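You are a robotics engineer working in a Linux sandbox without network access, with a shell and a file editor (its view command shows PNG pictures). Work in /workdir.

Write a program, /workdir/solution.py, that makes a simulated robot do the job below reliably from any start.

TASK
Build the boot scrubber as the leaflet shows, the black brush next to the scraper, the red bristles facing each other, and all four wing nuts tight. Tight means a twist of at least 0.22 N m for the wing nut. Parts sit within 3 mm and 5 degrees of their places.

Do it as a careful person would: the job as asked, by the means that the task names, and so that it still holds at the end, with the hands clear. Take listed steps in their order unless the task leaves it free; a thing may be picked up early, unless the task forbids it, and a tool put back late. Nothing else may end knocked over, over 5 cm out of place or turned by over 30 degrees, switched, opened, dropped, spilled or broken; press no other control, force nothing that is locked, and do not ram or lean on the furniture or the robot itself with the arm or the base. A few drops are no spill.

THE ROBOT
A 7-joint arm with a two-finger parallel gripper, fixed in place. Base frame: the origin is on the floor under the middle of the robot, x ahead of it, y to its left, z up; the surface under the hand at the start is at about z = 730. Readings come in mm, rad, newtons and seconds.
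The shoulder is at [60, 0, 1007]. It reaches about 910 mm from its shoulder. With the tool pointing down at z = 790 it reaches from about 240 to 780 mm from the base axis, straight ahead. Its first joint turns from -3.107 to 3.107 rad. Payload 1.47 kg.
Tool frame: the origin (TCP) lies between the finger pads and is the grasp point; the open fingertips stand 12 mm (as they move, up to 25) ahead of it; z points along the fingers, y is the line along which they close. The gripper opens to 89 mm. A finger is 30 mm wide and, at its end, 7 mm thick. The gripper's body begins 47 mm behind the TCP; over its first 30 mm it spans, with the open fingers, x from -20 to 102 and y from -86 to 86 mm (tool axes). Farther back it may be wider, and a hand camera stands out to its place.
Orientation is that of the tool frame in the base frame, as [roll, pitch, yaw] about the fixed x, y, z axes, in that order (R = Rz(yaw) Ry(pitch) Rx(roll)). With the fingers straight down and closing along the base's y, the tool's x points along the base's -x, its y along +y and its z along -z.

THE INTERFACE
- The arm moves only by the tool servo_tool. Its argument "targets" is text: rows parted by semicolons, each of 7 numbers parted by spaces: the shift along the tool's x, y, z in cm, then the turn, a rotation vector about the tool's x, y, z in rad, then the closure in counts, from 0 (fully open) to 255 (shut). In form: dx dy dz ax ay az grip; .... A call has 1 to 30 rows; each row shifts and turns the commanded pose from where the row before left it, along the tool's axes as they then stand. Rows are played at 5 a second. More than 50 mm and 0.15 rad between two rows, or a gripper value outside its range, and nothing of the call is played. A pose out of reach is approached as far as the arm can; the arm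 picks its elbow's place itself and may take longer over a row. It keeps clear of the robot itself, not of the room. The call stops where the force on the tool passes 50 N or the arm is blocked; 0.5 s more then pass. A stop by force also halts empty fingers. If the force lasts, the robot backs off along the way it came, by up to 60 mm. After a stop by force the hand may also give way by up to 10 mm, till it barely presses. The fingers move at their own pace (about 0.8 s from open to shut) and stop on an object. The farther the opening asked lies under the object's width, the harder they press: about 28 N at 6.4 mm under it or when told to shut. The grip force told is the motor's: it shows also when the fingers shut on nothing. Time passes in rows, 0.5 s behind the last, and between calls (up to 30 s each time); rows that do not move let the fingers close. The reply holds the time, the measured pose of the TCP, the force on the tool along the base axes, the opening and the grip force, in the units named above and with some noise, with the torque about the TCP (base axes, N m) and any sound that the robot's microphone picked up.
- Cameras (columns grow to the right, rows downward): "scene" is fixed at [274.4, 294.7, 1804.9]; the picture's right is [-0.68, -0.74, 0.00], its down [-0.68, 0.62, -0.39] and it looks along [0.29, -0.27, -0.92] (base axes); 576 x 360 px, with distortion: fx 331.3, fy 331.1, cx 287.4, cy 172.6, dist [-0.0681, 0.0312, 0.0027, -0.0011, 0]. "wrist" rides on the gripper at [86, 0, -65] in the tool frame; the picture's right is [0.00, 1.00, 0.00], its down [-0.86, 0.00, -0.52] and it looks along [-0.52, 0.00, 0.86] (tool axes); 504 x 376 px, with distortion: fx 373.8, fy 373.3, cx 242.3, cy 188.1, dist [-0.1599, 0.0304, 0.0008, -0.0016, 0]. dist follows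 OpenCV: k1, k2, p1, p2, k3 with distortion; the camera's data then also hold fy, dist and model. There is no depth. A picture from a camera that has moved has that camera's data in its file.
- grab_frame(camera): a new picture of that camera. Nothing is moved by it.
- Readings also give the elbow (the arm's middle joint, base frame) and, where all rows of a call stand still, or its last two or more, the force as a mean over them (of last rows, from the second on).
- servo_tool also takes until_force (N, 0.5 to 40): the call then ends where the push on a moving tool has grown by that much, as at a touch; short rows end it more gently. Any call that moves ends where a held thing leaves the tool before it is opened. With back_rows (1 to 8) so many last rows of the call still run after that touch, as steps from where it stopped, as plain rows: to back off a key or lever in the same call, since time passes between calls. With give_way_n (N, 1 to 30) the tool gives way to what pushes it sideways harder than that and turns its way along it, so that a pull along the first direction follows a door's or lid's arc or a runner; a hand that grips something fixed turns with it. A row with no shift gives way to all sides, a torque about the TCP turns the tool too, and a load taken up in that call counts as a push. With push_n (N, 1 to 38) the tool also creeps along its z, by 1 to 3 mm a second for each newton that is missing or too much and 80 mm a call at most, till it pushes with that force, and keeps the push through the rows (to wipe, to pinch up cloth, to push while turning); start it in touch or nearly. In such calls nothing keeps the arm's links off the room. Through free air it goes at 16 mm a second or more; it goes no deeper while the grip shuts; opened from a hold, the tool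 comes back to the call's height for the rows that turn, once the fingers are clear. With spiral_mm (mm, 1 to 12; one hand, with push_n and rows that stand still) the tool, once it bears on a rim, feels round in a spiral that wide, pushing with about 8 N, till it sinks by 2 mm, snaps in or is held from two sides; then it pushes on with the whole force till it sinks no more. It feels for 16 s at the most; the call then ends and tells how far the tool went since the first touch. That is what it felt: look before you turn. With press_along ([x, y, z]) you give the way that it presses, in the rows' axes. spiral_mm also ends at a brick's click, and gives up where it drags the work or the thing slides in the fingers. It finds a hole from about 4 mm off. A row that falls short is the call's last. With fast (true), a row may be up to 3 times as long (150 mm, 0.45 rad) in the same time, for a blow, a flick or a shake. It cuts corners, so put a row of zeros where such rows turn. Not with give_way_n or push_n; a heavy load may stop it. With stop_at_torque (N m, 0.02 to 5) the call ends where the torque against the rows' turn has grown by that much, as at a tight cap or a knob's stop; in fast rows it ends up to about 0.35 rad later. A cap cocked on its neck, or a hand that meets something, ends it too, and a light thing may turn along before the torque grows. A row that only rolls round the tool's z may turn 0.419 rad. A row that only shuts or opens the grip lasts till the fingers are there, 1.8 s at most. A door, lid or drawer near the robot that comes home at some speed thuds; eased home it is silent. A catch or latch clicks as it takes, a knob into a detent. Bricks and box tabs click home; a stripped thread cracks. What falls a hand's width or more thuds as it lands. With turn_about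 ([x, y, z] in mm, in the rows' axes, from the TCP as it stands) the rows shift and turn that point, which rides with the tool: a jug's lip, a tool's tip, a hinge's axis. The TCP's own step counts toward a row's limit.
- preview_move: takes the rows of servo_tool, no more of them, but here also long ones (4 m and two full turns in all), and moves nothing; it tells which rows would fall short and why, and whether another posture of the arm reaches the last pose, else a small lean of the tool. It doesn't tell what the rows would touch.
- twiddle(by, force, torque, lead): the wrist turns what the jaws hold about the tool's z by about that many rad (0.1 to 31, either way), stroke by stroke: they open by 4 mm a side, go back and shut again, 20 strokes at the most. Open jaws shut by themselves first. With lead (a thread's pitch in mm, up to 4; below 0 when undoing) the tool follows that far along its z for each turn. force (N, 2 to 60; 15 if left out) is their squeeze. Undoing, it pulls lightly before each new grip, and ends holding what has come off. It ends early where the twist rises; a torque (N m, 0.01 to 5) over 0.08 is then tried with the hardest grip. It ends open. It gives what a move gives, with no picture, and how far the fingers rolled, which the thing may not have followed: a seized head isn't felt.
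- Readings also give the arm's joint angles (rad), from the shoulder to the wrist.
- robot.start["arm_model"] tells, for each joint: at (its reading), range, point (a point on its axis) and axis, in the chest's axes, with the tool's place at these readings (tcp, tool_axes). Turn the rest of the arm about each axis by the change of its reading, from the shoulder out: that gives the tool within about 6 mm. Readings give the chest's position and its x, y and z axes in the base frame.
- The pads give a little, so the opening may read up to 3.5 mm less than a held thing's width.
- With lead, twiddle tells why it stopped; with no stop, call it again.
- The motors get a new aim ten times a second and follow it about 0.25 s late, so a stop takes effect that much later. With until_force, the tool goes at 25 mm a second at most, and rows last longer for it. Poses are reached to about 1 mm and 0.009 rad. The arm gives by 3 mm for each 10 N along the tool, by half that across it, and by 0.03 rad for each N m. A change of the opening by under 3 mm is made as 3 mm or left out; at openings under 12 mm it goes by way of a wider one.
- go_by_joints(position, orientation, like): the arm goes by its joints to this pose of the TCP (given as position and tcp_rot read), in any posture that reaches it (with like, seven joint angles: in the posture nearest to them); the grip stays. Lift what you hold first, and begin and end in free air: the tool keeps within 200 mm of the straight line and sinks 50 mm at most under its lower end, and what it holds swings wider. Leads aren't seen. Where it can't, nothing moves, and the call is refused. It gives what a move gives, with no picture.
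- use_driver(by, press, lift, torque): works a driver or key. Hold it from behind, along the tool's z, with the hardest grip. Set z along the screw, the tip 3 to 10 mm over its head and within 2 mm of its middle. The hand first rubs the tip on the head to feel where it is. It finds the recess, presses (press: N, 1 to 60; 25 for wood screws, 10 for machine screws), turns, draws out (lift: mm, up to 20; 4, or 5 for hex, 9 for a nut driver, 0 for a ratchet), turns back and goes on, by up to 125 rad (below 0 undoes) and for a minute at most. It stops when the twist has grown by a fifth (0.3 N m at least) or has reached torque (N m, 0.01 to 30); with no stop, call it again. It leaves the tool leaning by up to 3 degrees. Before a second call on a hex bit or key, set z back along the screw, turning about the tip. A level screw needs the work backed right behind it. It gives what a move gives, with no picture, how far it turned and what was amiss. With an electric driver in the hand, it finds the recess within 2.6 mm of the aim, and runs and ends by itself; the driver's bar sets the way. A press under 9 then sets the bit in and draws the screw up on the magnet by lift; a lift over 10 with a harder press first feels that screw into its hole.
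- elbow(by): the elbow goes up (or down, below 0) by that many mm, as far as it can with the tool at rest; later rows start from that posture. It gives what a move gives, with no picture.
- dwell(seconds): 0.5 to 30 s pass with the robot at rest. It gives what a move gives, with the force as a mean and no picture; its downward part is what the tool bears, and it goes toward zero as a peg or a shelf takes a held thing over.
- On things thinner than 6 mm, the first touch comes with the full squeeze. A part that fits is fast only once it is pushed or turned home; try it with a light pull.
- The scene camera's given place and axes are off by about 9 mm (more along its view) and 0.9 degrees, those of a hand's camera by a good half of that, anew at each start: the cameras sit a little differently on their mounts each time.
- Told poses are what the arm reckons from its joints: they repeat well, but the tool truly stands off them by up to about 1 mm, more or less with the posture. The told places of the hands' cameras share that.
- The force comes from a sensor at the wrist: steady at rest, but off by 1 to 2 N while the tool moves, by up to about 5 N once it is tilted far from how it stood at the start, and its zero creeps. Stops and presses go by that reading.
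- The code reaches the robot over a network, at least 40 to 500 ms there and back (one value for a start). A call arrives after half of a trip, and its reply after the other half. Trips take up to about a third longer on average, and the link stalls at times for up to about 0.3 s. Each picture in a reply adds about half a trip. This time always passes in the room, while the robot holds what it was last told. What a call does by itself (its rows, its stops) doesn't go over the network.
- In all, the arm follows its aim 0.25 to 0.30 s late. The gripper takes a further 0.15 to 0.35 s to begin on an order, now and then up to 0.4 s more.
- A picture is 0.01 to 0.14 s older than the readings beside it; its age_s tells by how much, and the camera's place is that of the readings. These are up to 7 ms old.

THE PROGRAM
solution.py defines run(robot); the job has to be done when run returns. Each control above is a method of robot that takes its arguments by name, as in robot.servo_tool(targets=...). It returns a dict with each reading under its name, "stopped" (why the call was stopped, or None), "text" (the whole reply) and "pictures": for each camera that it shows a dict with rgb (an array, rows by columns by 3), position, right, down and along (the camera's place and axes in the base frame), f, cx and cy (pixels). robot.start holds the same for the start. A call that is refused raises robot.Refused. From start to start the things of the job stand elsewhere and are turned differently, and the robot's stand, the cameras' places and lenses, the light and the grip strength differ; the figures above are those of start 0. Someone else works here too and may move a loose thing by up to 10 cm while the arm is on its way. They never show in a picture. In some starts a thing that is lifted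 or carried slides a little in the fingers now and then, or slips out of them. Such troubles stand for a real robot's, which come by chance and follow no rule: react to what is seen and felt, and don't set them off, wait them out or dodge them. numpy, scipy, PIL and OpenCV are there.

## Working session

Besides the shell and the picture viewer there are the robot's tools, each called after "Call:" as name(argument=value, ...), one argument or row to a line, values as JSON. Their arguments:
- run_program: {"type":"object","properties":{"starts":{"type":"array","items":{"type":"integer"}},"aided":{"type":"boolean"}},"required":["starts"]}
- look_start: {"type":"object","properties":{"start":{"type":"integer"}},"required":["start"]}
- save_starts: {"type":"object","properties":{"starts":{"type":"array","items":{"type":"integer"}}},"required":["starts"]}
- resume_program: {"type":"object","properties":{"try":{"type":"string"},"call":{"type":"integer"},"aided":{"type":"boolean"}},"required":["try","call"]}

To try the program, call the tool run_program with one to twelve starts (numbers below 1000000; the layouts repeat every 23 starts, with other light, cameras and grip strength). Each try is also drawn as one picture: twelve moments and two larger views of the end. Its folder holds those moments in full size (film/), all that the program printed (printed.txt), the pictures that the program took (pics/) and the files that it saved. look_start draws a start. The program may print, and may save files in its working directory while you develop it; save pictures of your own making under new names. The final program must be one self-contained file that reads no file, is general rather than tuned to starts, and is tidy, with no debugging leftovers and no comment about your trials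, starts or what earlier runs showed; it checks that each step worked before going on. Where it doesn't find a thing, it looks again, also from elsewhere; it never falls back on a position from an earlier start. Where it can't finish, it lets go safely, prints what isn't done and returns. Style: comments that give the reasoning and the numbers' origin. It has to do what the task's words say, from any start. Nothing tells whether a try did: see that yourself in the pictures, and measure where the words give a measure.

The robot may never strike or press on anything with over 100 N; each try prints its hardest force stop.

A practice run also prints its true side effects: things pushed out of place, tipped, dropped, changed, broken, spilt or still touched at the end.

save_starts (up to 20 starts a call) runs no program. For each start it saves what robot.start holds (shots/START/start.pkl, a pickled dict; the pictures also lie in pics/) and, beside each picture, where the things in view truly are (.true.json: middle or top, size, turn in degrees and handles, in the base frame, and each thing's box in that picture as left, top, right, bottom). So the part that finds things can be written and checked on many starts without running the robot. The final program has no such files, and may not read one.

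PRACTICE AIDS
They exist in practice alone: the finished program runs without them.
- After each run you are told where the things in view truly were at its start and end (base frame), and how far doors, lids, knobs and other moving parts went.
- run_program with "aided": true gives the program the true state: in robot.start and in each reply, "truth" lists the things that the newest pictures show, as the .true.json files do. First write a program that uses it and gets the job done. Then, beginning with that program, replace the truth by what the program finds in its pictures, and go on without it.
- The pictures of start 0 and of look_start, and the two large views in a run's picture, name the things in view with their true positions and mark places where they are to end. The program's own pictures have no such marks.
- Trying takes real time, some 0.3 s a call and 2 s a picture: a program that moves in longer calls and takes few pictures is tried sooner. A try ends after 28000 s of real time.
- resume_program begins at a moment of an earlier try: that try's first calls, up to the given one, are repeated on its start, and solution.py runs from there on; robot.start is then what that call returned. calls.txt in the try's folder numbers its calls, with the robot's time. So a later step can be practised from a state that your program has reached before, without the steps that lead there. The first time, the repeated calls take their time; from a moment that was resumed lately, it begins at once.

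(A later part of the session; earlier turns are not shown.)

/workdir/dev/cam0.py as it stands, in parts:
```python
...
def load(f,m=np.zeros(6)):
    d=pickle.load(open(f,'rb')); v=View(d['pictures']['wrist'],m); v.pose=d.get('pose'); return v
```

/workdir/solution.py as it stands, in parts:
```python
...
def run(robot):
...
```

```bash
cd /workdir/dev; cat > p1_geom.py <<'E'
import itertools

import cv2
import numpy as np
from scipy.optimize import least_squares
from scipy.spatial import ConvexHull
from scipy.spatial.transform import Rotation

# ----------------------------------------------------------------------------------------
# Poses (4 x 4, millimetres) and convex solids
# ----------------------------------------------------------------------------------------
X, Y, Z = np.eye(3)


def unit(v):
    return v / np.maximum(np.linalg.norm(v, axis=-1, keepdims=True), 1e-12)


def pose(position=(0, 0, 0), rotation=np.eye(3)):
    T = np.eye(4)
    T[:3, :3], T[:3, 3] = rotation, position
    return T


def shift(x=0.0, y=0.0, z=0.0):
    return pose((x, y, z))


def rotation_of(vector):
    return cv2.Rodrigues(np.array(vector, float))[0]


def vector_of(rotation):
    return Rotation.from_matrix(rotation).as_rotvec()


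def turn(axis, degrees):
    return pose(rotation=rotation_of(axis * np.radians(degrees)))


def inverse(T):
    return pose(-T[:3, :3].T @ T[:3, 3], T[:3, :3].T)


def carry(T, points):
    return np.asarray(points, float) @ T[:3, :3].T + T[:3, 3]


def nudged(T, step):
    """T moved by step = (shift, rotation vector), both in its own axes."""
    return T @ pose(step[:3], rotation_of(step[3:]))


def step_between(A, B):
    D = inverse(A) @ B
    return np.r_[D[:3, 3], vector_of(D[:3, :3])]


def swing(a, b):
    """The shortest rotation vector that turns direction a into direction b."""
    axis = np.cross(a, b)
    return unit(axis) * np.arctan2(np.linalg.norm(axis), a @ b)


def degrees_between(a, b):
    return np.degrees(np.arccos(np.clip(unit(a) @ unit(b), -1, 1)))


def heading(T):
    return np.degrees(np.arctan2(T[1, 0], T[0, 0]))


class Solid:
    """A convex body, with points strung along its edges for outlines and clearances."""

    def __init__(self, corners, spacing=2.0):
        hull = ConvexHull(np.array(corners, float))
        self.corners, self.middle = hull.points, hull.points.mean(0)
        self.planes = np.unique(hull.equations.round(6), axis=0)
        samples = []
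        for face, (triangle, neighbours) in enumerate(zip(hull.simplices, hull.neighbors)):
            for k, other in enumerate(neighbours):
                if other > face and hull.equations[face, :3] @ hull.equations[other, :3] < 0.9999:
                    a, b = np.delete(triangle, k)
                    count = max(1, int(np.linalg.norm(hull.points[a] - hull.points[b]) / spacing))
                    samples += [(a, b, face, other, (i + 0.5) / count) for i in range(count)]
        samples = np.array(samples)
        a, b, left, right = samples[:, :4].astype(int).T
        self.ends = a, b, samples[:, 4:]
        self.points = hull.points[a] + samples[:, 4:] * (hull.points[b] - hull.points[a])
        self.tangents = unit(hull.points[b] - hull.points[a])
        self.faces = hull.equations[left], hull.equations[right]

    def on_outline(self, eye):
        left, right = (face[:, :3] @ eye + face[:, 3] > 0 for face in self.faces)
        return left != right

    def entry(self, eye, points):
        """Where the rays from the eye enter the body (1 = at the point; inf = they miss)."""
        slope = (points - eye) @ self.planes[:, :3].T
        t = -(self.planes[:, :3] @ eye + self.planes[:, 3]) / np.where(abs(slope) < 1e-9, 1e-9, slope)
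        near, far = np.where(slope < 0, t, 0).max(1), np.where(slope >= 0, t, np.inf).min(1)
        return np.where(near < far, near, np.inf)

    def gap(self, points):
        """A lower bound of each point's distance from the body; negative inside."""
        return (points @ self.planes[:, :3].T + self.planes[:, 3]).max(1)


def box(xs, ys, zs, spacing=2.0):
    return Solid(list(itertools.product(xs, ys, zs)), spacing)


def ring(radius, z, x=0.0, y=0.0, sides=24):
    angles = np.arange(sides) * 2 * np.pi / sides
    return [(x + radius * np.cos(a), y + radius * np.sin(a), z) for a in angles]


def cylinder(radius, zs, x=0.0, y=0.0, sides=24, spacing=2.0):
    return Solid([p for z in zs for p in ring(radius, z, x, y, sides)], spacing)


def plate(outline_xz, thickness, spacing=2.0):
    return Solid([(x, s * thickness / 2, z) for x, z in outline_xz for s in (-1, 1)], spacing)


E
cat > p2_view.py <<'E'
# ----------------------------------------------------------------------------------------
# Pictures of the hand camera, and fitting outlines to them
# ----------------------------------------------------------------------------------------
# The camera's stated place on the gripper; its true place is measured in every run.
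STATED_MOUNT = pose((86, 0, -65), unit(np.array([[0, 1, 0], [-0.8568, 0, -0.5157], [-0.5157, 0, 0.8568]])).T)


def ramp(value, zero, one):
    return np.clip((value - zero) / (one - zero), 0, 1)


class View:
    def __init__(self, picture, opening, mount, balance):
        u, _, vt = np.linalg.svd(np.array([picture["right"], picture["down"], picture["along"]]).T)
        self.tool = pose(picture["position"], u @ vt) @ inverse(STATED_MOUNT)
        self.opening, self.mount = opening, mount
        self.raw = picture["rgb"].astype(np.float32)
        self.size = np.array(self.raw.shape[1::-1])
        self.focal = np.array([picture["f"], picture.get("fy", picture["f"])])
        self.centre = np.array([picture["cx"], picture["cy"]])
        self.lens = np.array(picture.get("dist", np.zeros(5)), float)
        self.set_balance(balance)

    def set_balance(self, balance):
        """Scores from 0 to 1 for each material, once the board has its usual colour."""
        self.rgb = self.raw * np.float32(balance)
        r, g, b = cv2.split(cv2.GaussianBlur(self.rgb, (0, 0), 0.7) + 3)
        light = (r + g + b) / 3
        self.score = {
            "green": ramp(g / r, 0.88, 1.04),
            "dark": ramp(light, 85, 45),
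            "black": ramp(light, 85, 55) * ramp(abs(g / r - 0.98), 0.17, 0.09),
            "brass": ramp(b / g, 0.60, 0.44) * ramp(g / r, 0.56, 0.64),
            "red": ramp(g / r, 0.52, 0.42) * ramp(b / g, 0.62, 0.74),
            "brown": ramp(g / r, 0.79, 0.73) * ramp(b / g, 0.58, 0.68) * ramp(r, 130, 100) * ramp(g / r, 0.48, 0.56),
            "wood": ramp(g / r, 0.98, 0.90) * ramp(g / r, 0.62, 0.72) * ramp(light, 35, 60),
            "steel": ramp(b / r, 0.72, 0.90) * ramp(g / r, 1.12, 1.05),
            "light": light / 150,
            "shade": -light / 150,
        }

    @property
    def camera(self):
        return self.tool @ self.mount

    @property
    def eye(self):
        return self.camera[:3, 3]

    def project(self, points):
        q = carry(inverse(self.camera), points)
        n = q[..., :2] / np.maximum(q[..., 2:], 1.0)
        x, y = n[..., 0], n[..., 1]
        r2 = np.minimum(x * x + y * y, 2.0)
        k1, k2, p1, p2, k3 = self.lens
        bent = n * (1 + r2 * (k1 + r2 * (k2 + r2 * k3)))[..., None]
        bent += np.stack([2 * p1 * x * y + p2 * (r2 + 2 * x * x), p1 * (r2 + 2 * y * y) + 2 * p2 * x * y], -1)
        return bent * self.focal + self.centre

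    def rays(self, pixels):
        n = (np.array(pixels, float).reshape(-1, 1, 2) - self.centre) / self.focal
        n = cv2.undistortPointsIter(n, np.eye(3), self.lens, None, None, (cv2.TERM_CRITERIA_COUNT, 20, 0))
        return np.c_[n[:, 0], np.ones(len(n))] @ self.camera[:3, :3].T

    def at_height(self, pixels, z):
        rays = self.rays(pixels)
        return self.eye + rays * (z - self.eye[2]) / rays[:, 2:]

    def within(self, pixels, margin=2):
        return ((pixels >= margin) & (pixels <= self.size - 1 - margin)).all(-1)

    @staticmethod
    def sample(image, pixels):
        pixels = np.float32(pixels)
        return cv2.remap(image, pixels[..., 0], pixels[..., 1], cv2.INTER_LINEAR, borderMode=cv2.BORDER_REPLICATE)


def hidden(view, points, bodies, before=0.999):
    """Which points have one of the (solid, pose) bodies in their line of sight."""
    result = np.zeros(len(points), bool)
    for solid, T in bodies:
        back = inverse(T)
        result |= solid.entry(carry(back, view.eye), carry(back, points)) < before
    return result


def outline(view, solids, T, blockers=()):
    """The visible outline of a union of solids: (solid, sample) numbers, points, image normals."""
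    eye, own = carry(inverse(T), view.eye), [(s, T) for s in solids]
    found = []
    for k, solid in enumerate(solids):
        index = np.flatnonzero(solid.on_outline(eye))
        points, tangents = solid.points[index], solid.tangents[index]
        out = unit(np.cross(tangents, points - eye))
        out *= np.sign((out * (points - solid.middle)).sum(1))[:, None]
        pixels = view.project(carry(T, points))
        along = unit(view.project(carry(T, points + 0.1 * tangents)) - pixels)
        normals = along[:, ::-1] * (1, -1)
        pixel_size = np.linalg.norm(points - eye, axis=1, keepdims=True) / view.focal[0]
        outside, inside = (carry(T, points + s * pixel_size * out) for s in (2.5, -2.5))
        normals *= np.sign((normals * (view.project(outside) - pixels)).sum(1))[:, None]
        keep = view.within(pixels, 4) & ~hidden(view, outside, own[:k] + own[k + 1:], np.inf)
        keep &= ~hidden(view, outside, blockers, 1.15) & ~hidden(view, inside, blockers)
        found.append((np.c_[index * 0 + k, index][keep], points[keep], normals[keep]))
    return [np.concatenate(column) for column in zip(*found)]


def find_edges(view, material, pixels, normals, reach):
    """Along each normal, the pixel where the material ends, and by how much its score drops."""
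    steps = np.arange(-reach - 2, reach + 2.25, 0.5)
    profile = view.sample(view.score[material], pixels[:, None] + steps[:, None] * normals[:, None])
    drop = (profile[:, :-8] + profile[:, 2:-6] - profile[:, 6:-2] - profile[:, 8:]) / 2
    steps = steps[4:-4]
    best = (drop * (1 - 0.5 * (steps / reach) ** 2)).argmax(1)
    offset = steps[best]
    # The scores saturate, so the edge is refined to where the two sides' colours mix by half.
    near = np.arange(-2.5, 2.75, 0.5)
    for _ in range(2):
        colours = view.sample(view.rgb, pixels[:, None] + (offset[:, None] + near)[..., None] * normals[:, None])
        inner, outer = colours[:, :2].mean(1, keepdims=True), colours[:, -2:].mean(1, keepdims=True)
        share = ((colours - outer) * (inner - outer)).sum(2) / (((inner - outer) ** 2).sum(2) + 1e-3)
        offset = offset + np.clip((np.clip(share, 0, 1).mean(1) - 0.5) * 5.5, -1, 1)
    edges = pixels + offset[:, None] * normals
    return edges, drop[np.arange(len(best)), best] * view.within(edges, 3)


E
cat > fitfing.py <<'E'
exec(open('p1_geom.py').read()); exec(open('p2_view.py').read())
import pickle,glob
np.set_printoptions(precision=2,suppress=True,linewidth=200)
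def ld(f):
    d=pickle.load(open(f,'rb')); v=View(d['pictures']['wrist'],d['pose'][2],STATED_MOUNT,np.ones(3)); v.d=d; return v
def tipf(w,D): return D['t0']-D['L']+np.sqrt(D['L']**2-(w/2-D['h0'])**2)
def fing(w,D):
    t=tipf(w,D); h=w/2+D['dw']; out=[]
    for s in (-1,1):
        out+=[list(itertools.product((-D['px'],D['px']),(s*h,s*(h+2)),(t-D['pz'],t-40))),list(itertools.product((-D['fx'],D['fx']),(s*(h+2),s*(h+D['ft'])),(t,t-44))),list(itertools.product((-D['bx'],D['bx']),(s*(h+D['ft']),s*(h+D['bt'])),(t-D['bz'],t-44)))]
    return [np.array(o) for o in out]
def platepts(D):
    a,b,r=D['a'],D['b'],D['r']; an=np.radians(np.arange(0,91,22.5))
    return [np.array([(sx*(a-r+r*np.cos(t)),sy*(b-r+r*np.sin(t)),z) for sx in(-1,1) for sy in(-1,1) for t in an for z in (0,D['th'])])]
D=dict(t0=25.3,L=55,h0=8.5,dw=0,px=12.5,pz=1,fx=13.5,ft=7,bx=13,bt=12,bz=17,a=116,b=119,r=14,th=5)
free=['t0','L','h0','dw','px','pz','fx','ft','bx','bt','bz','a','b','r','th']
S=[]
for d in sorted(glob.glob('../runs/008_*'))+['../runs/005_start0']:
    if '008' in d:
        V=[ld(f'{d}/{n}.pkl') for n in ('o0','c0','c1','c2','c3','o1','o2','o5','o6')]; y0=[t for t in V[5].d['truth'] if 'scraper' in t['name']][0]['centre'][1]+300
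    else: V=[ld(f'{d}/{n}.pkl') for n in 'v01 v02 v03 v04 v05 v06 v07 v08 v09 v10 v11 g100 g200 g230'.split()]; y0=-9
    S.append(dict(V=V,x=np.r_[np.zeros(6),673,y0,741,0],y0=y0,name=d[-7:]))
def mnt(x): return nudged(STATED_MOUNT,x[:6]*[1,1,1,.01,.01,.01])
def base(x): return pose(x[6:9])@turn(Z,x[9])
def collect(s,reach):
    C=[]
    for v in s['V']:
        v.mount=mnt(s['x']); F=[Solid(p,1.5) for p in fing(v.opening,D)]
        for kind,sol,T,mat,bl in (('f',F,v.tool,'dark',()),('p',[Solid(p,4) for p in platepts(D)],base(s['x']),'green',[(f,v.tool) for f in F])):
            ids,P,N=outline(v,sol,T,bl)
            if kind=='f': k=P[:,2]>tipf(v.opening,D)-33; ids,P,N=ids[k],P[k],N[k]
            if len(P)==0: continue
            E,st=find_edges(v,mat,v.project(carry(T,P)),N,reach); k=st>.4
            if k.sum()<5: continue
            ids=ids[k]; n0=np.cumsum([0]+[len(q.corners) for q in sol])
            a=np.array([n0[i]+sol[i].ends[0][j] for i,j in ids]); b=np.array([n0[i]+sol[i].ends[1][j] for i,j in ids]); f=np.array([sol[i].ends[2][j] for i,j in ids])
            C.append((v,kind,a,b,f,N[k],E[k]))
    return C
def res(C,x,D,split=False):
    out=[]
    for v,kind,a,b,f,N,E in C:
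        v.mount=mnt(x); Q=np.vstack(fing(v.opening,D) if kind=='f' else platepts(D)); P=Q[a]+f*(Q[b]-Q[a])
        out.append(((v.project(carry(v.tool if kind=='f' else base(x),P))-E)*N).sum(1)*(1 if kind=='f' else .5))
    return out if split else np.concatenate(out)
for reach in (20,10,5):
    for s in S:
        C=collect(s,reach); s['x']=least_squares(lambda x:res(C,x,D),s['x'],loss='cauchy',f_scale=reach/5).x
from scipy.sparse import lil_matrix
for reach in (5,3,2):
    Cs=[collect(s,reach) for s in S]; nf=len(free)
    def allres(z):
        DD=dict(D,**dict(zip(free,z[:nf]))); return np.concatenate([res(C,z[nf+10*i:nf+10*i+10],DD) for i,C in enumerate(Cs)])
    n=[len(res(C,s['x'],D)) for C,s in zip(Cs,S)]; sp=lil_matrix((sum(n),nf+10*len(S))); sp[:,:nf]=1
    for i in range(len(S)): sp[sum(n[:i]):sum(n[:i+1]),nf+10*i:nf+10*i+10]=1
    z=np.r_[[D[k] for k in free],np.concatenate([s['x'] for s in S])]
    from scipy.optimize._numdiff import approx_derivative,group_columns
    g=group_columns(sp)
    for it in range(4):
        r=allres(z); J=approx_derivative(allres,z,'2-point',abs_step=1e-4,sparsity=(sp,g)).toarray(); w=1/(1+(r/.4)**2)
        z=z-np.linalg.solve(J.T@(J*w[:,None])+1e-2*np.eye(len(z)),J.T@(w*r))
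    D.update(zip(free,z[:nf]))
    for i,s in enumerate(S): s['x']=z[nf+10*i:nf+10*i+10]
    print({k:round(float(v),2) for k,v in D.items()})
for s,C in zip(S,Cs):
    print(s['name'],s['x']-np.r_[np.zeros(7),s['y0'],0,0],'med',np.array([np.median(abs(r)) for r in res(C,s['x'],D,1)]))
    for c in C:
        if c[1]=='p' and len(c[2])>90:
            r=least_squares(lambda d:res([c],s['x']+np.r_[np.zeros(6),d],D),np.zeros(4),loss='cauchy',f_scale=.3); print('   ',r.x,end='')
    print()
pickle.dump({s['name']:mnt(s['x']) for s in S},open('mounts.pkl','wb'))
E
time python3 fitfing.py
```

```text
{'t0': 22.71, 'L': 54.1, 'h0': 9.32, 'dw': -0.02, 'px': 13.68, 'pz': -0.27, 'fx': 15.7, 'ft': 7.11, 'bx': 11.26, 'bt': 12.58, 'bz': 12.86, 'a': 115.29, 'b': 118.26, 'r': 12.39, 'th': 4.63}
{'t0': 21.79, 'L': 53.88, 'h0': 9.41, 'dw': 0.02, 'px': 13.85, 'pz': -1.21, 'fx': 16.62, 'ft': 6.88, 'bx': 10.41, 'bt': 12.76, 'bz': 11.01, 'a': 115.3, 'b': 118.28, 'r': 12.46, 'th': 4.35}
{'t0': 21.16, 'L': 53.45, 'h0': 9.67, 'dw': 0.06, 'px': 13.83, 'pz': -1.63, 'fx': 17.13, 'ft': 6.64, 'bx': 10.21, 'bt': 12.76, 'bz': 10.03, 'a': 115.36, 'b': 118.35, 'r': 12.52, 'th': 4.43}
_start1 [  5.78   2.85  -1.26  -0.13   0.21  -0.03 672.11   1.1  744.25   0.08] med [0.2  0.09 0.25 0.07 0.36 0.1  0.39 0.08 0.74 0.12 0.53 0.54 0.23 0.42 0.22 0.22 0.3 ]
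    [ 0.03 -0.02 -0.25 -0.03]    [-0.15  0.05 -0.09 -0.  ]    [0.26 0.15 0.31 0.03]    [ 0.14 -0.15  0.32  0.03]    [-0.22 -0.19 -0.3  -0.01]    [0.38 0.26 0.04 0.28]
start15 [ -4.22   1.6    1.81  -1.23  -0.15  -0.78 672.7    0.99 744.     0.03] med [0.24 0.11 0.73 0.11 0.24 0.19 0.63 0.12 1.71 0.14 0.46 0.32 0.28 0.37 0.75 0.26 0.21 0.15]
    [ 0.24 -0.13  0.04 -0.05]    [-0.07  0.08 -0.13  0.04]    [-0.04  0.18  0.57 -0.1 ]    [ 0.21 -0.17  0.38 -0.  ]    [-0.14  0.16 -0.38 -0.04]    [-0.26  0.36 -0.    0.05]
_start3 [ -0.06  -2.93  -4.79  -0.45  -0.62   0.49 671.75  -1.16 743.59   0.04] med [0.18 0.11 0.28 0.11 0.16 0.08 0.19 0.11 0.57 0.07 0.21 0.28 0.19 0.24 0.11 0.22 0.23]
    [ 0.24 -0.13 -0.02  0.03]    [-0.27  0.09 -0.1  -0.02]    [0.12 0.14 0.3  0.02]    [ 0.12 -0.18  0.18 -0.04]    [-0.1   0.06  0.08 -0.03]    [ 0.35  0.24 -0.21  0.21]
_start5 [ -2.1    1.59   0.35  -0.69  -0.41  -0.59 672.42   1.59 743.94   0.02] med [0.28 0.1  0.47 0.11 0.24 0.18 0.82 0.14 0.23 0.07 0.26 0.15 0.29 1.49 0.25 1.14 0.16 1.86]
    [-0.02  0.06 -0.16  0.  ]    [-0.29 -0.12 -0.07  0.03]    [ 0.05  0.25 -0.06  0.01]    [ 0.19 -0.2   0.07  0.07]    [ 0.12  0.02  0.03 -0.07]    [-0.15 -2.8  -0.41  0.18]
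_start7 [ -2.82   5.06   1.08   0.15  -0.47  -0.39 674.23   1.79 744.41   0.06] med [0.19 0.06 0.33 0.09 0.22 0.09 0.29 0.09 0.4  0.08 0.61 0.25 0.19 0.2  0.35 0.19 0.16 0.47]
    [ 0.09  0.07 -0.11  0.01]    [-0.14  0.06 -0.28  0.  ]    [0.13 0.04 0.35 0.02]    [ 0.06 -0.15  0.33  0.01]    [-0.08  0.07 -0.3  -0.02]
_start8 [  4.71  -6.33   0.33  -0.46  -0.33   0.46 673.02   0.86 744.28   0.11] med [0.16 0.21 0.31 0.07 0.27 0.12 0.3  0.08 0.61 0.05 0.37 0.31 0.18 0.16 0.45 0.19 0.12 0.16]
    [ 0.06 -0.94  1.42  0.14]    [-0.17 -0.01 -0.14 -0.03]    [0.08 0.21 0.17 0.  ]    [ 0.04 -0.09  0.33  0.05]    [ 0.15  0.01 -0.04  0.01]    [0.63 0.68 0.16 0.3 ]
_start0 [ -0.57  -0.73   0.77  -0.32  -0.67  -0.37 673.51  -1.12 743.84   0.15] med [0.12 0.07 0.12 0.06 0.12 0.1  0.12 0.1  0.11 0.07 0.14 0.14 0.13 0.14 0.12 0.42 0.11 0.39 0.15 0.17 0.11 0.29 0.28 0.62 0.52]
    [0.08 0.17 0.   0.02]    [-0.05  0.1   0.16  0.04]    [ 0.2  -0.92 -0.71  0.22]    [-0.14  0.09  0.24  0.02]    [0.01 0.02 0.32 0.02]    [ 0.14 -0.23  0.37  0.01]    [ 0.29 -1.47 -0.79  0.02]    [-0.53 -0.62  0.36 -0.01]
real	0m17.030s
user	0m23.435s
sys	0m1.006s
```

```bash
cd /workdir/dev; cat >> fitfing.py <<'E'
ims=[]
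for si,vi in ((1,4),(0,2),(2,3),(4,1),(6,11),(6,12)):
    s=S[si]; v=s['V'][vi]; v.mount=mnt(s['x']); x0=0 if v.opening>80 else 60 if v.opening>30 else 130
    sc=3.5; im=cv2.resize(v.raw[226:,x0:x0+170],None,fx=sc,fy=sc,interpolation=cv2.INTER_CUBIC); im=(255*(im.clip(0,255)/255.)**.45).astype(np.uint8)
    for c in Cs[si]:
        if c[0] is v and c[1]=='f':
            Q=np.vstack(fing(v.opening,D)); P=Q[c[2]]+c[4]*(Q[c[3]]-Q[c[2]])
            for U,col in ((v.project(carry(v.tool,P)),(255,0,255)),(c[6],(0,255,0))):
                for u in (U-[x0,226]+.5)*sc-.5: cv2.circle(im,tuple(np.int32(u*16)),20,col,-1,cv2.LINE_AA,4)
    ims.append(im)
cv2.imwrite('../pics/t.png',np.vstack([np.hstack(ims[:3]),np.hstack(ims[3:])])[:,:,::-1])
E
python3 fitfing.py >/dev/null
```

```text
(no output)
```

View /workdir/pics/t.png

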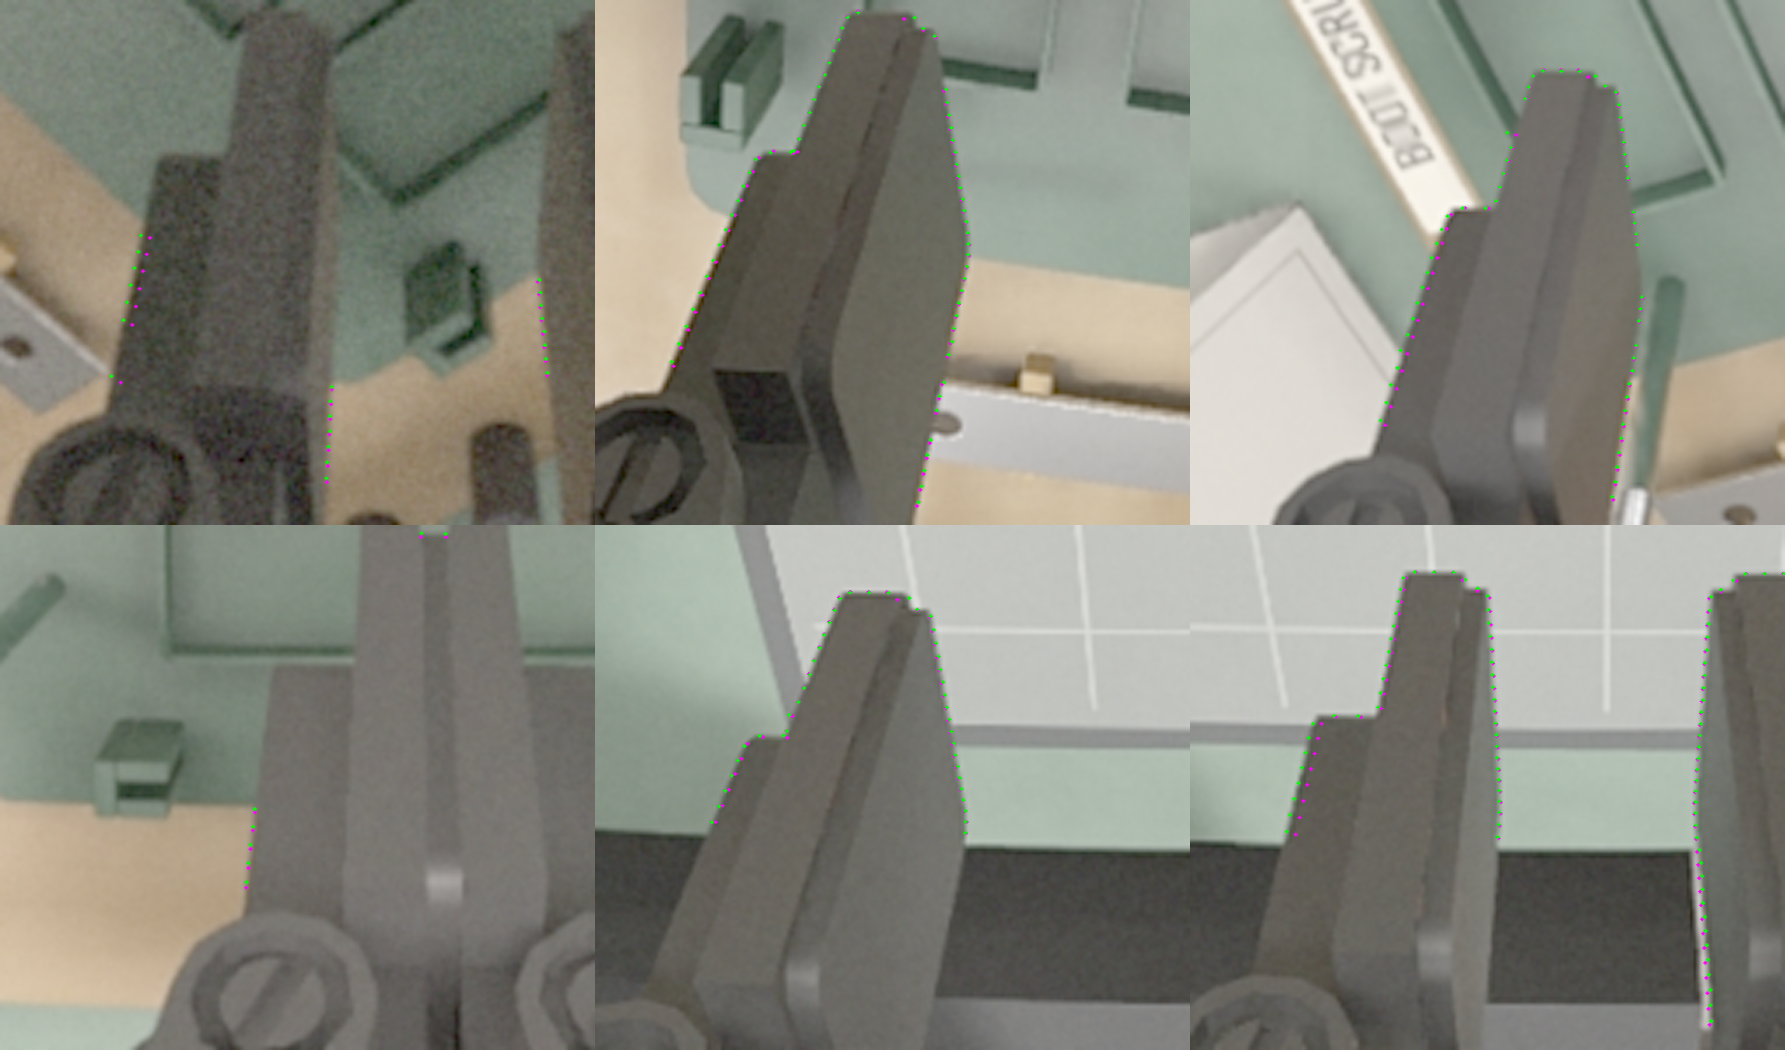

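```bash
cd /workdir/dev; python3 - <<'E'
s=open('fitfing.py').read()
s=s[:s.index('ims=[]')]
s=s.replace("t0=25.3,L=55,h0=8.5,dw=0,px=12.5,pz=1,fx=13.5,ft=7,bx=13,bt=12,bz=17,a=116,b=119,r=14,th=5","t0=24.3,L=55,h0=8.5,dw=0,px=13,pz=0.5,fx=14.5,ft=7,bx=13,bt=13,bz=15,a=115.4,b=118.4,r=12.5,th=4.4")
s=s.replace("free=['t0','L','h0','dw','px','pz','fx','ft','bx','bt','bz','a','b','r','th']","free=['L','h0','dw','px','pz','fx','ft','a','b','r','th']")
s=s.replace("k=P[:,2]>tipf(v.opening,D)-33;","k=(P[:,2]>tipf(v.opening,D)-33)&(ids[:,0]%3!=2);")
s=s.replace("    S.append(dict(","""    v=V[0]; m=(v.score['wood']>.9)&(v.score['brass']<.1); bal=np.array([150,122,89])/np.median(v.raw[m],0); print(bal)
    for v in V: v.set_balance(bal)
    BAL[d[-7:]]=bal
    S.append(dict(""").replace("S=[]","S=[];BAL={}").replace("for reach in (5,3,2)","for reach in (5,3,2,2,2)").replace("s['name']:mnt(s['x'])","s['name']:(mnt(s['x']),BAL[s['name']],base(s['x']))")
s+="""
for s in S:
    o=np.array([v.tool[:3,3]-v.d['pose'][0] for v in s['V']]); print(s['name'],o.mean(0),o.std(0),s['x'][6:9]-o.mean(0)-[0,s['y0'],0])
"""
open('fitfing.py','w').write(s)
E
python3 fitfing.py | grep -v "^    "
```

```text
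[0.96 0.95 0.97]
[1.08 1.1  1.14]
[0.94 0.93 0.94]
[1.03 1.09 1.13]
[0.82 0.83 0.86]
[1.01 0.99 1.  ]
[1.09 1.09 1.13]
{'t0': 24.3, 'L': 53.67, 'h0': 9.54, 'dw': 0.0, 'px': 13.81, 'pz': -0.82, 'fx': 16.27, 'ft': 7.02, 'bx': 13.0, 'bt': 13.0, 'bz': 15.0, 'a': 115.01, 'b': 118.02, 'r': 12.36, 'th': 4.95}
{'t0': 24.3, 'L': 53.29, 'h0': 9.68, 'dw': 0.05, 'px': 13.85, 'pz': -1.36, 'fx': 16.87, 'ft': 6.79, 'bx': 13.0, 'bt': 13.0, 'bz': 15.0, 'a': 114.97, 'b': 118.0, 'r': 12.41, 'th': 4.61}
{'t0': 24.3, 'L': 52.48, 'h0': 9.97, 'dw': 0.08, 'px': 13.83, 'pz': -1.59, 'fx': 17.16, 'ft': 6.65, 'bx': 13.0, 'bt': 13.0, 'bz': 15.0, 'a': 114.96, 'b': 118.0, 'r': 12.42, 'th': 3.62}
{'t0': 24.3, 'L': 51.6, 'h0': 10.31, 'dw': 0.08, 'px': 13.8, 'pz': -1.9, 'fx': 17.5, 'ft': 6.43, 'bx': 13.0, 'bt': 13.0, 'bz': 15.0, 'a': 114.92, 'b': 117.96, 'r': 12.33, 'th': 1.9}
{'t0': 24.3, 'L': 50.62, 'h0': 10.67, 'dw': 0.07, 'px': 13.81, 'pz': -2.25, 'fx': 17.82, 'ft': 6.15, 'bx': 13.0, 'bt': 13.0, 'bz': 15.0, 'a': 114.87, 'b': 117.9, 'r': 12.22, 'th': 1.82}
_start1 [  5.96   0.41   2.05  -0.65   0.11   0.04 672.24   1.14 744.58   0.03] med [0.26 0.16 0.32 0.09 0.29 0.18 0.37 0.13 0.53 0.13 0.48 0.54 0.44 1.42 0.1  0.16 0.07]
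start15 [ -4.27  -0.89   5.17  -1.79  -0.12  -0.77 672.84   1.   744.66   0.04] med [0.24 0.16 1.18 0.11 0.22 0.2  0.22 0.13 0.19 0.19 0.98 0.21 0.21 0.18 1.1  0.34 0.22 0.12]
_start3 [ -0.07  -5.47  -1.4   -1.01  -0.62   0.49 671.91  -1.14 744.16   0.04] med [0.22 0.19 0.99 0.09 0.14 0.11 0.18 0.11 0.23 0.15 0.96 0.2  0.32 0.97 0.28 0.26 0.2 ]
_start5 [ -2.18  -0.9    3.69  -1.24  -0.37  -0.61 672.57   1.65 744.43   0.06] med [0.26 0.15 1.27 0.11 0.15 0.16 0.19 0.15 0.11 0.09 0.94 0.24 0.35 0.23 1.01 0.16 0.22 0.08]
_start7 [ -2.79   2.58   4.38  -0.39  -0.5   -0.37 674.41   1.8  744.99   0.05] med [0.25 0.14 0.08 0.13 0.15 0.12 0.12 0.24 0.15 1.04 0.17 0.12 0.13 1.28 0.22 0.12 0.14]
_start8 [  4.83  -8.8    3.74  -1.01  -0.4    0.49 673.18   0.91 744.84   0.08] med [0.19 0.21 1.07 0.05 0.26 0.14 0.3  0.13 0.3  0.07 0.71 0.08 0.23 0.34 0.81 0.1  0.13 0.33]
_start0 [ -0.51  -3.14   4.11  -0.79  -0.71  -0.31 673.76  -1.07 744.55   0.12] med [0.14 0.16 0.19 0.1  0.16 0.21 0.14 0.15 0.13 0.09 0.14 0.11 0.15 0.1  0.14 0.37 0.14 0.09 0.15 0.17 0.14 0.28 0.27 0.47 0.3 ]
_start1 [-1.35  0.63  0.05] [0.51 0.74 0.39] [673.59   0.51 744.53]
start15 [-0.9   1.17  0.07] [0.26 0.31 0.08] [673.74  -0.17 744.59]
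_start3 [-0.89 -1.96 -0.05] [0.79 1.02 0.48] [672.79   0.82 744.21]
_start5 [-0.74  0.99  0.19] [0.16 0.23 0.15] [673.31   0.67 744.25]
_start7 [ 0.51  1.47 -0.02] [0.58 0.88 0.22] [673.9    0.33 745.01]
_start8 [-0.82  0.27  0.13] [0.34 0.26 0.5 ] [674.     0.64 744.7 ]
_start0 [ 0.89 -0.71 -0.26] [0.45 0.3  0.38] [672.88  -0.36 744.8 ]
```

```bash
cd /workdir/dev; sed -i "s/t0=24.3,L=55,h0=8.5,dw=0,px=13,pz=0.5,fx=14.5,ft=7/t0=24,L=55,h0=8.9,dw=0,px=13.9,pz=1,fx=15,ft=7/; s/free=\['L','h0','dw','px','pz','fx','ft','a','b','r','th'\]/free=['h0','dw','px','pz','t0','ft','a','b','r']/; s/th=4.4/th=5/" fitfing.py; python3 fitfing.py | grep -v "^    " | tail -16
```

```text
{'t0': 23.63, 'L': 55.0, 'h0': 8.92, 'dw': -0.01, 'px': 13.84, 'pz': 0.61, 'fx': 15.0, 'ft': 8.04, 'bx': 13.0, 'bt': 13.0, 'bz': 15.0, 'a': 115.29, 'b': 118.26, 'r': 12.47, 'th': 5.0}
{'t0': 23.63, 'L': 55.0, 'h0': 8.92, 'dw': -0.0, 'px': 13.84, 'pz': 0.61, 'fx': 15.0, 'ft': 8.05, 'bx': 13.0, 'bt': 13.0, 'bz': 15.0, 'a': 115.29, 'b': 118.27, 'r': 12.48, 'th': 5.0}
_start1 [  5.83   2.98  -1.12  -0.09   0.19  -0.04 672.11   1.12 743.75   0.07] med [0.23 0.09 0.09 0.07 0.23 0.09 0.28 0.09 0.51 0.13 0.14 0.62 0.11 0.07 0.21 0.16 0.26]
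start15 [ -4.28   1.77   2.11  -1.18  -0.12  -0.76 672.69   0.98 743.35   0.02] med [0.17 0.11 0.18 0.11 0.26 0.16 0.2  0.09 0.3  0.13 0.13 0.26 0.12 0.25 0.17 0.23 0.14 0.15]
_start3 [ -0.08  -2.94  -4.52  -0.45  -0.62   0.5  671.76  -1.16 742.94   0.03] med [0.16 0.11 0.18 0.1  0.17 0.09 0.13 0.11 0.45 0.07 0.14 0.23 0.22 0.15 0.11 0.22 0.18]
_start5 [ -2.2    1.76   0.67  -0.64  -0.36  -0.61 672.41   1.61 743.24   0.05] med [0.23 0.09 0.27 0.12 0.12 0.18 0.18 0.13 0.15 0.07 0.22 0.13 0.26 0.38 0.23 0.41 0.21 0.14]
_start7 [ -2.84   5.33   1.36   0.23  -0.46  -0.39 674.23   1.78 743.78   0.07] med [0.14 0.06 0.09 0.09 0.08 0.15 0.08 0.41 0.09 0.09 0.2  0.13 0.28 0.17 0.11 0.13 0.44]
_start8 [  4.79  -6.5    0.53  -0.5   -0.38   0.43 673.03   0.87 743.75   0.12] med [0.13 0.24 0.18 0.08 0.19 0.12 0.13 0.08 0.39 0.08 0.27 0.25 0.16 0.19 0.23 0.5  0.1  0.1 ]
_start0 [ -0.54  -0.6    1.06  -0.27  -0.69  -0.33 673.54  -1.06 743.17   0.12] med [0.08 0.07 0.12 0.06 0.12 0.1  0.12 0.08 0.11 0.06 0.1  0.07 0.12 0.16 0.07 0.33 0.11 0.32 0.07 0.14 0.11 0.21 0.31 0.52 0.43]
_start1 [-1.35  0.63  0.05] [0.51 0.74 0.39] [673.46   0.49 743.7 ]
start15 [-0.9   1.17  0.07] [0.26 0.31 0.08] [673.59  -0.18 743.28]
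_start3 [-0.89 -1.96 -0.05] [0.79 1.02 0.48] [672.65   0.79 742.98]
_start5 [-0.74  0.99  0.19] [0.16 0.23 0.15] [673.15   0.62 743.06]
_start7 [ 0.51  1.47 -0.02] [0.58 0.88 0.22] [673.72   0.31 743.81]
_start8 [-0.82  0.27  0.13] [0.34 0.26 0.5 ] [673.84   0.6  743.62]
_start0 [ 0.89 -0.71 -0.26] [0.45 0.3  0.38] [672.65  -0.35 743.43]
```

```bash
cd /workdir/dev
cat > dv.py <<'E'
exec(open('/workdir/dev/p1_geom.py').read()); exec(open('/workdir/dev/p2_view.py').read())
import pickle,glob,re
np.set_printoptions(precision=2,suppress=True,linewidth=200)
MT=pickle.load(open('/workdir/dev/mounts.pkl','rb'))
def ld(run,n):
    f=glob.glob(f'/workdir/runs/{run}*')[0] if '_' not in run else f'/workdir/runs/{run}'
    d=pickle.load(open(f'{f}/{n}.pkl','rb')); m,bal,B=MT[f[-7:]]; v=View(d['pictures']['wrist'],d['pose'][2],m,bal); v.d=d; v.B=B@shift(z=5); return v
def fingers(w):
    t=23.63-55+np.sqrt(55**2-(w/2-8.92)**2); h=w/2
    return [b for s in(-1,1) for b in (box((-13.8,13.8),(s*h,s*(h+2)),(t-.6,t-42)),box((-15,15),(s*(h+2),s*(h+8)),(t,t-46)),box((-13,13),(s*(h+8),s*(h+14)),(t-15,t-70)))]
def dimfit(items,shape,D,free,reaches=(8,5,3,2,2),prior=np.ones(6)*1e-2,spacing=1.5):
    """items: [pose, views]; shape(D)-> list of (material,[corner arrays])"""
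    for reach in reaches:
        C=[]
        for i,(T,V) in enumerate(items):
            for v in V:
                bl=[(f,v.tool) for f in fingers(v.opening)]
                for gi,(mat,cs) in enumerate(shape(D)):
                    sol=[Solid(c,spacing) for c in cs]; ids,P,N=outline(v,sol,T,bl)
                    if len(P)==0: continue
                    E,st=find_edges(v,mat,v.project(carry(T,P)),N,reach); k=st>(.12 if mat in('light','shade') else .35)
                    if k.sum()<3: continue
                    ids=ids[k]; n0=np.cumsum([0]+[len(q.corners) for q in sol])
                    C.append((i,v,gi,np.array([n0[a]+sol[a].ends[0][b] for a,b in ids]),np.array([n0[a]+sol[a].ends[1][b] for a,b in ids]),np.array([sol[a].ends[2][b] for a,b in ids]),N[k],E[k]))
        nf=len(free) if reach<=5 else 0; z0=np.r_[[D[k] for k in free[:nf]],np.zeros(6*len(items))]
        def res(z):
            S=[np.vstack(cs) for m,cs in shape(dict(D,**dict(zip(free,z[:nf]))))]; Ts=[nudged(it[0],z[nf+6*i:nf+6*i+6]*[1,1,1,.03,.03,.03]) for i,it in enumerate(items)]
            return np.concatenate([((v.project(carry(Ts[i],S[g][a]+f*(S[g][b]-S[g][a])))-E)*N).sum(1) for i,v,g,a,b,f,N,E in C]+[(z[:nf]-z0[:nf])*.3,z[nf:]*np.tile(prior,len(items))])
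        r=least_squares(res,z0,loss='cauchy',f_scale=reach/5,max_nfev=15); z=r.x; D.update(zip(free,z[:nf]))
        for i,it in enumerate(items): it[0]=nudged(it[0],z[nf+6*i:nf+6*i+6]*[1,1,1,.03,.03,.03])
    print({k:round(float(v),2) for k,v in D.items()},'med',np.median(abs(r.fun)))
    for T,V in items: print('  ',T[:3,3],'x',T[:3,0],'z',T[:3,2])
def crop(v,T,groups,size=300,r=None,gam=.7):
    pts=np.vstack([v.project(carry(T,s.corners)) for g in groups for s in g]); lo,hi=pts.min(0).clip(0,v.size),pts.max(0).clip(0,v.size); c=(lo+hi)/2; r=r or (hi-lo).max()/2+8; sc=size/2/r
    M=np.array([[sc,0,-sc*(c[0]-r)],[0,sc,-sc*(c[1]-r)]]); im=cv2.warpAffine(v.rgb,M,(size,size),flags=cv2.INTER_CUBIC); im=(255*(im.clip(0,255)/255.)**gam).astype(np.uint8)
    for g in groups:
        _,P,_=outline(v,g,T)
        if len(P):
            for u in v.project(carry(T,P))*sc+M[:,2]: cv2.circle(im,tuple(map(int,u*16)),14,(255,0,255),-1,cv2.LINE_AA,4)
    return im
def sheet(ims,nc=6):
    ims=list(ims)
    while len(ims)%nc: ims.append(ims[0]*0)
    cv2.imwrite('/workdir/pics/t.png',np.vstack([np.hstack(ims[i:i+nc]) for i in range(0,len(ims),nc)])[:,:,::-1])
def show(items,shape,D,size=300):
    G=[[Solid(c,1.5) for c in cs] for m,cs in shape(D)]
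    return [crop(v,T,G,size) for T,V in items for v in V]
def B3(xs,ys,zs): return np.array(list(itertools.product(xs,ys,zs)),float)
def CY(r,zs,x=0,y=0): return np.array([p for z in zs for p in ring(r,z,x,y)])
E
cat > fitnut.py <<'E'
from dv import *
W=[(7,1),(13,4.5),(18,10.5),(19.5,15.5),(18,19.5),(14.5,21),(10.5,19),(6,11)]
D=dict(r=8,h=10,t=3); 
for i,(x,z) in enumerate(W): D[f'x{i}']=x; D[f'z{i}']=z
def shape(D): return [('brass',[CY(D['r'],(0,D['h']))]+[np.array([(s*D[f'x{i}'],y*D['t']/2,D[f'z{i}']) for i in range(len(W)) for y in(-1,1)]) for s in(-1,1)])]
def lying(x,y,yaw,roll): return shift(x,y,738)@turn(Z,yaw)@turn(X,90)@turn(Z,roll)@shift(z=-10.5)
def best(x,y,yaw,V):
    G=[Solid(c,1.5) for c in shape(D)[0][1]]; b=None
    for yw in np.arange(0,360,10):
      for roll in(-18,0,18):
       for dx in (-2,0,2):
        for dy in (-2,0,2):
          if min((yw-yaw)%180,(yaw-yw)%180)>10: continue
          T=lying(x+dx,y+dy,yw,roll); sc=0
          for v in V:
            _,P,N=outline(v,G,T); u=v.project(carry(T,P)); sc+=(v.sample(v.score['brass'],(u-3*N)[None])-v.sample(v.score['brass'],(u+3*N)[None])).mean()
          if b is None or sc>b[0]: b=(sc,T)
    return [b[1],V]
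L=lambda *a:[ld('005',f'v{i}') for i in a]
items=[best(450,-324,27,L(20,21,23)),best(468,-381,-81,L(20,21,22)),best(484,-240,168,L(23,20))]
dimfit(items,shape,D,list(D),reaches=(10,8,6,5,4,3,2,2))
sheet(show(items,shape,D,400),4)
E
python3 fitnut.py
```

```text
{'r': 7.53, 'h': 9.57, 't': 1.34, 'x0': 6.89, 'z0': -0.3, 'x1': 13.02, 'z1': 5.38, 'x2': 18.62, 'z2': 12.41, 'x3': 18.47, 'z3': 15.49, 'x4': 19.06, 'z4': 17.81, 'x5': 16.08, 'z5': 20.56, 'x6': 11.49, 'z6': 19.0, 'x7': 6.99, 'z7': 10.43} med 0.28885834550997663
   [ 444.41 -316.13  738.  ] x [ 0.89  0.33 -0.31] z [ 0.34 -0.94  0.  ]
   [ 477.86 -379.67  738.52] x [ 0.17 -0.99  0.  ] z [-0.99 -0.17  0.01]
   [ 482.11 -250.    738.56] x [-0.93  0.2  -0.3 ] z [0.19 0.98 0.05]
```

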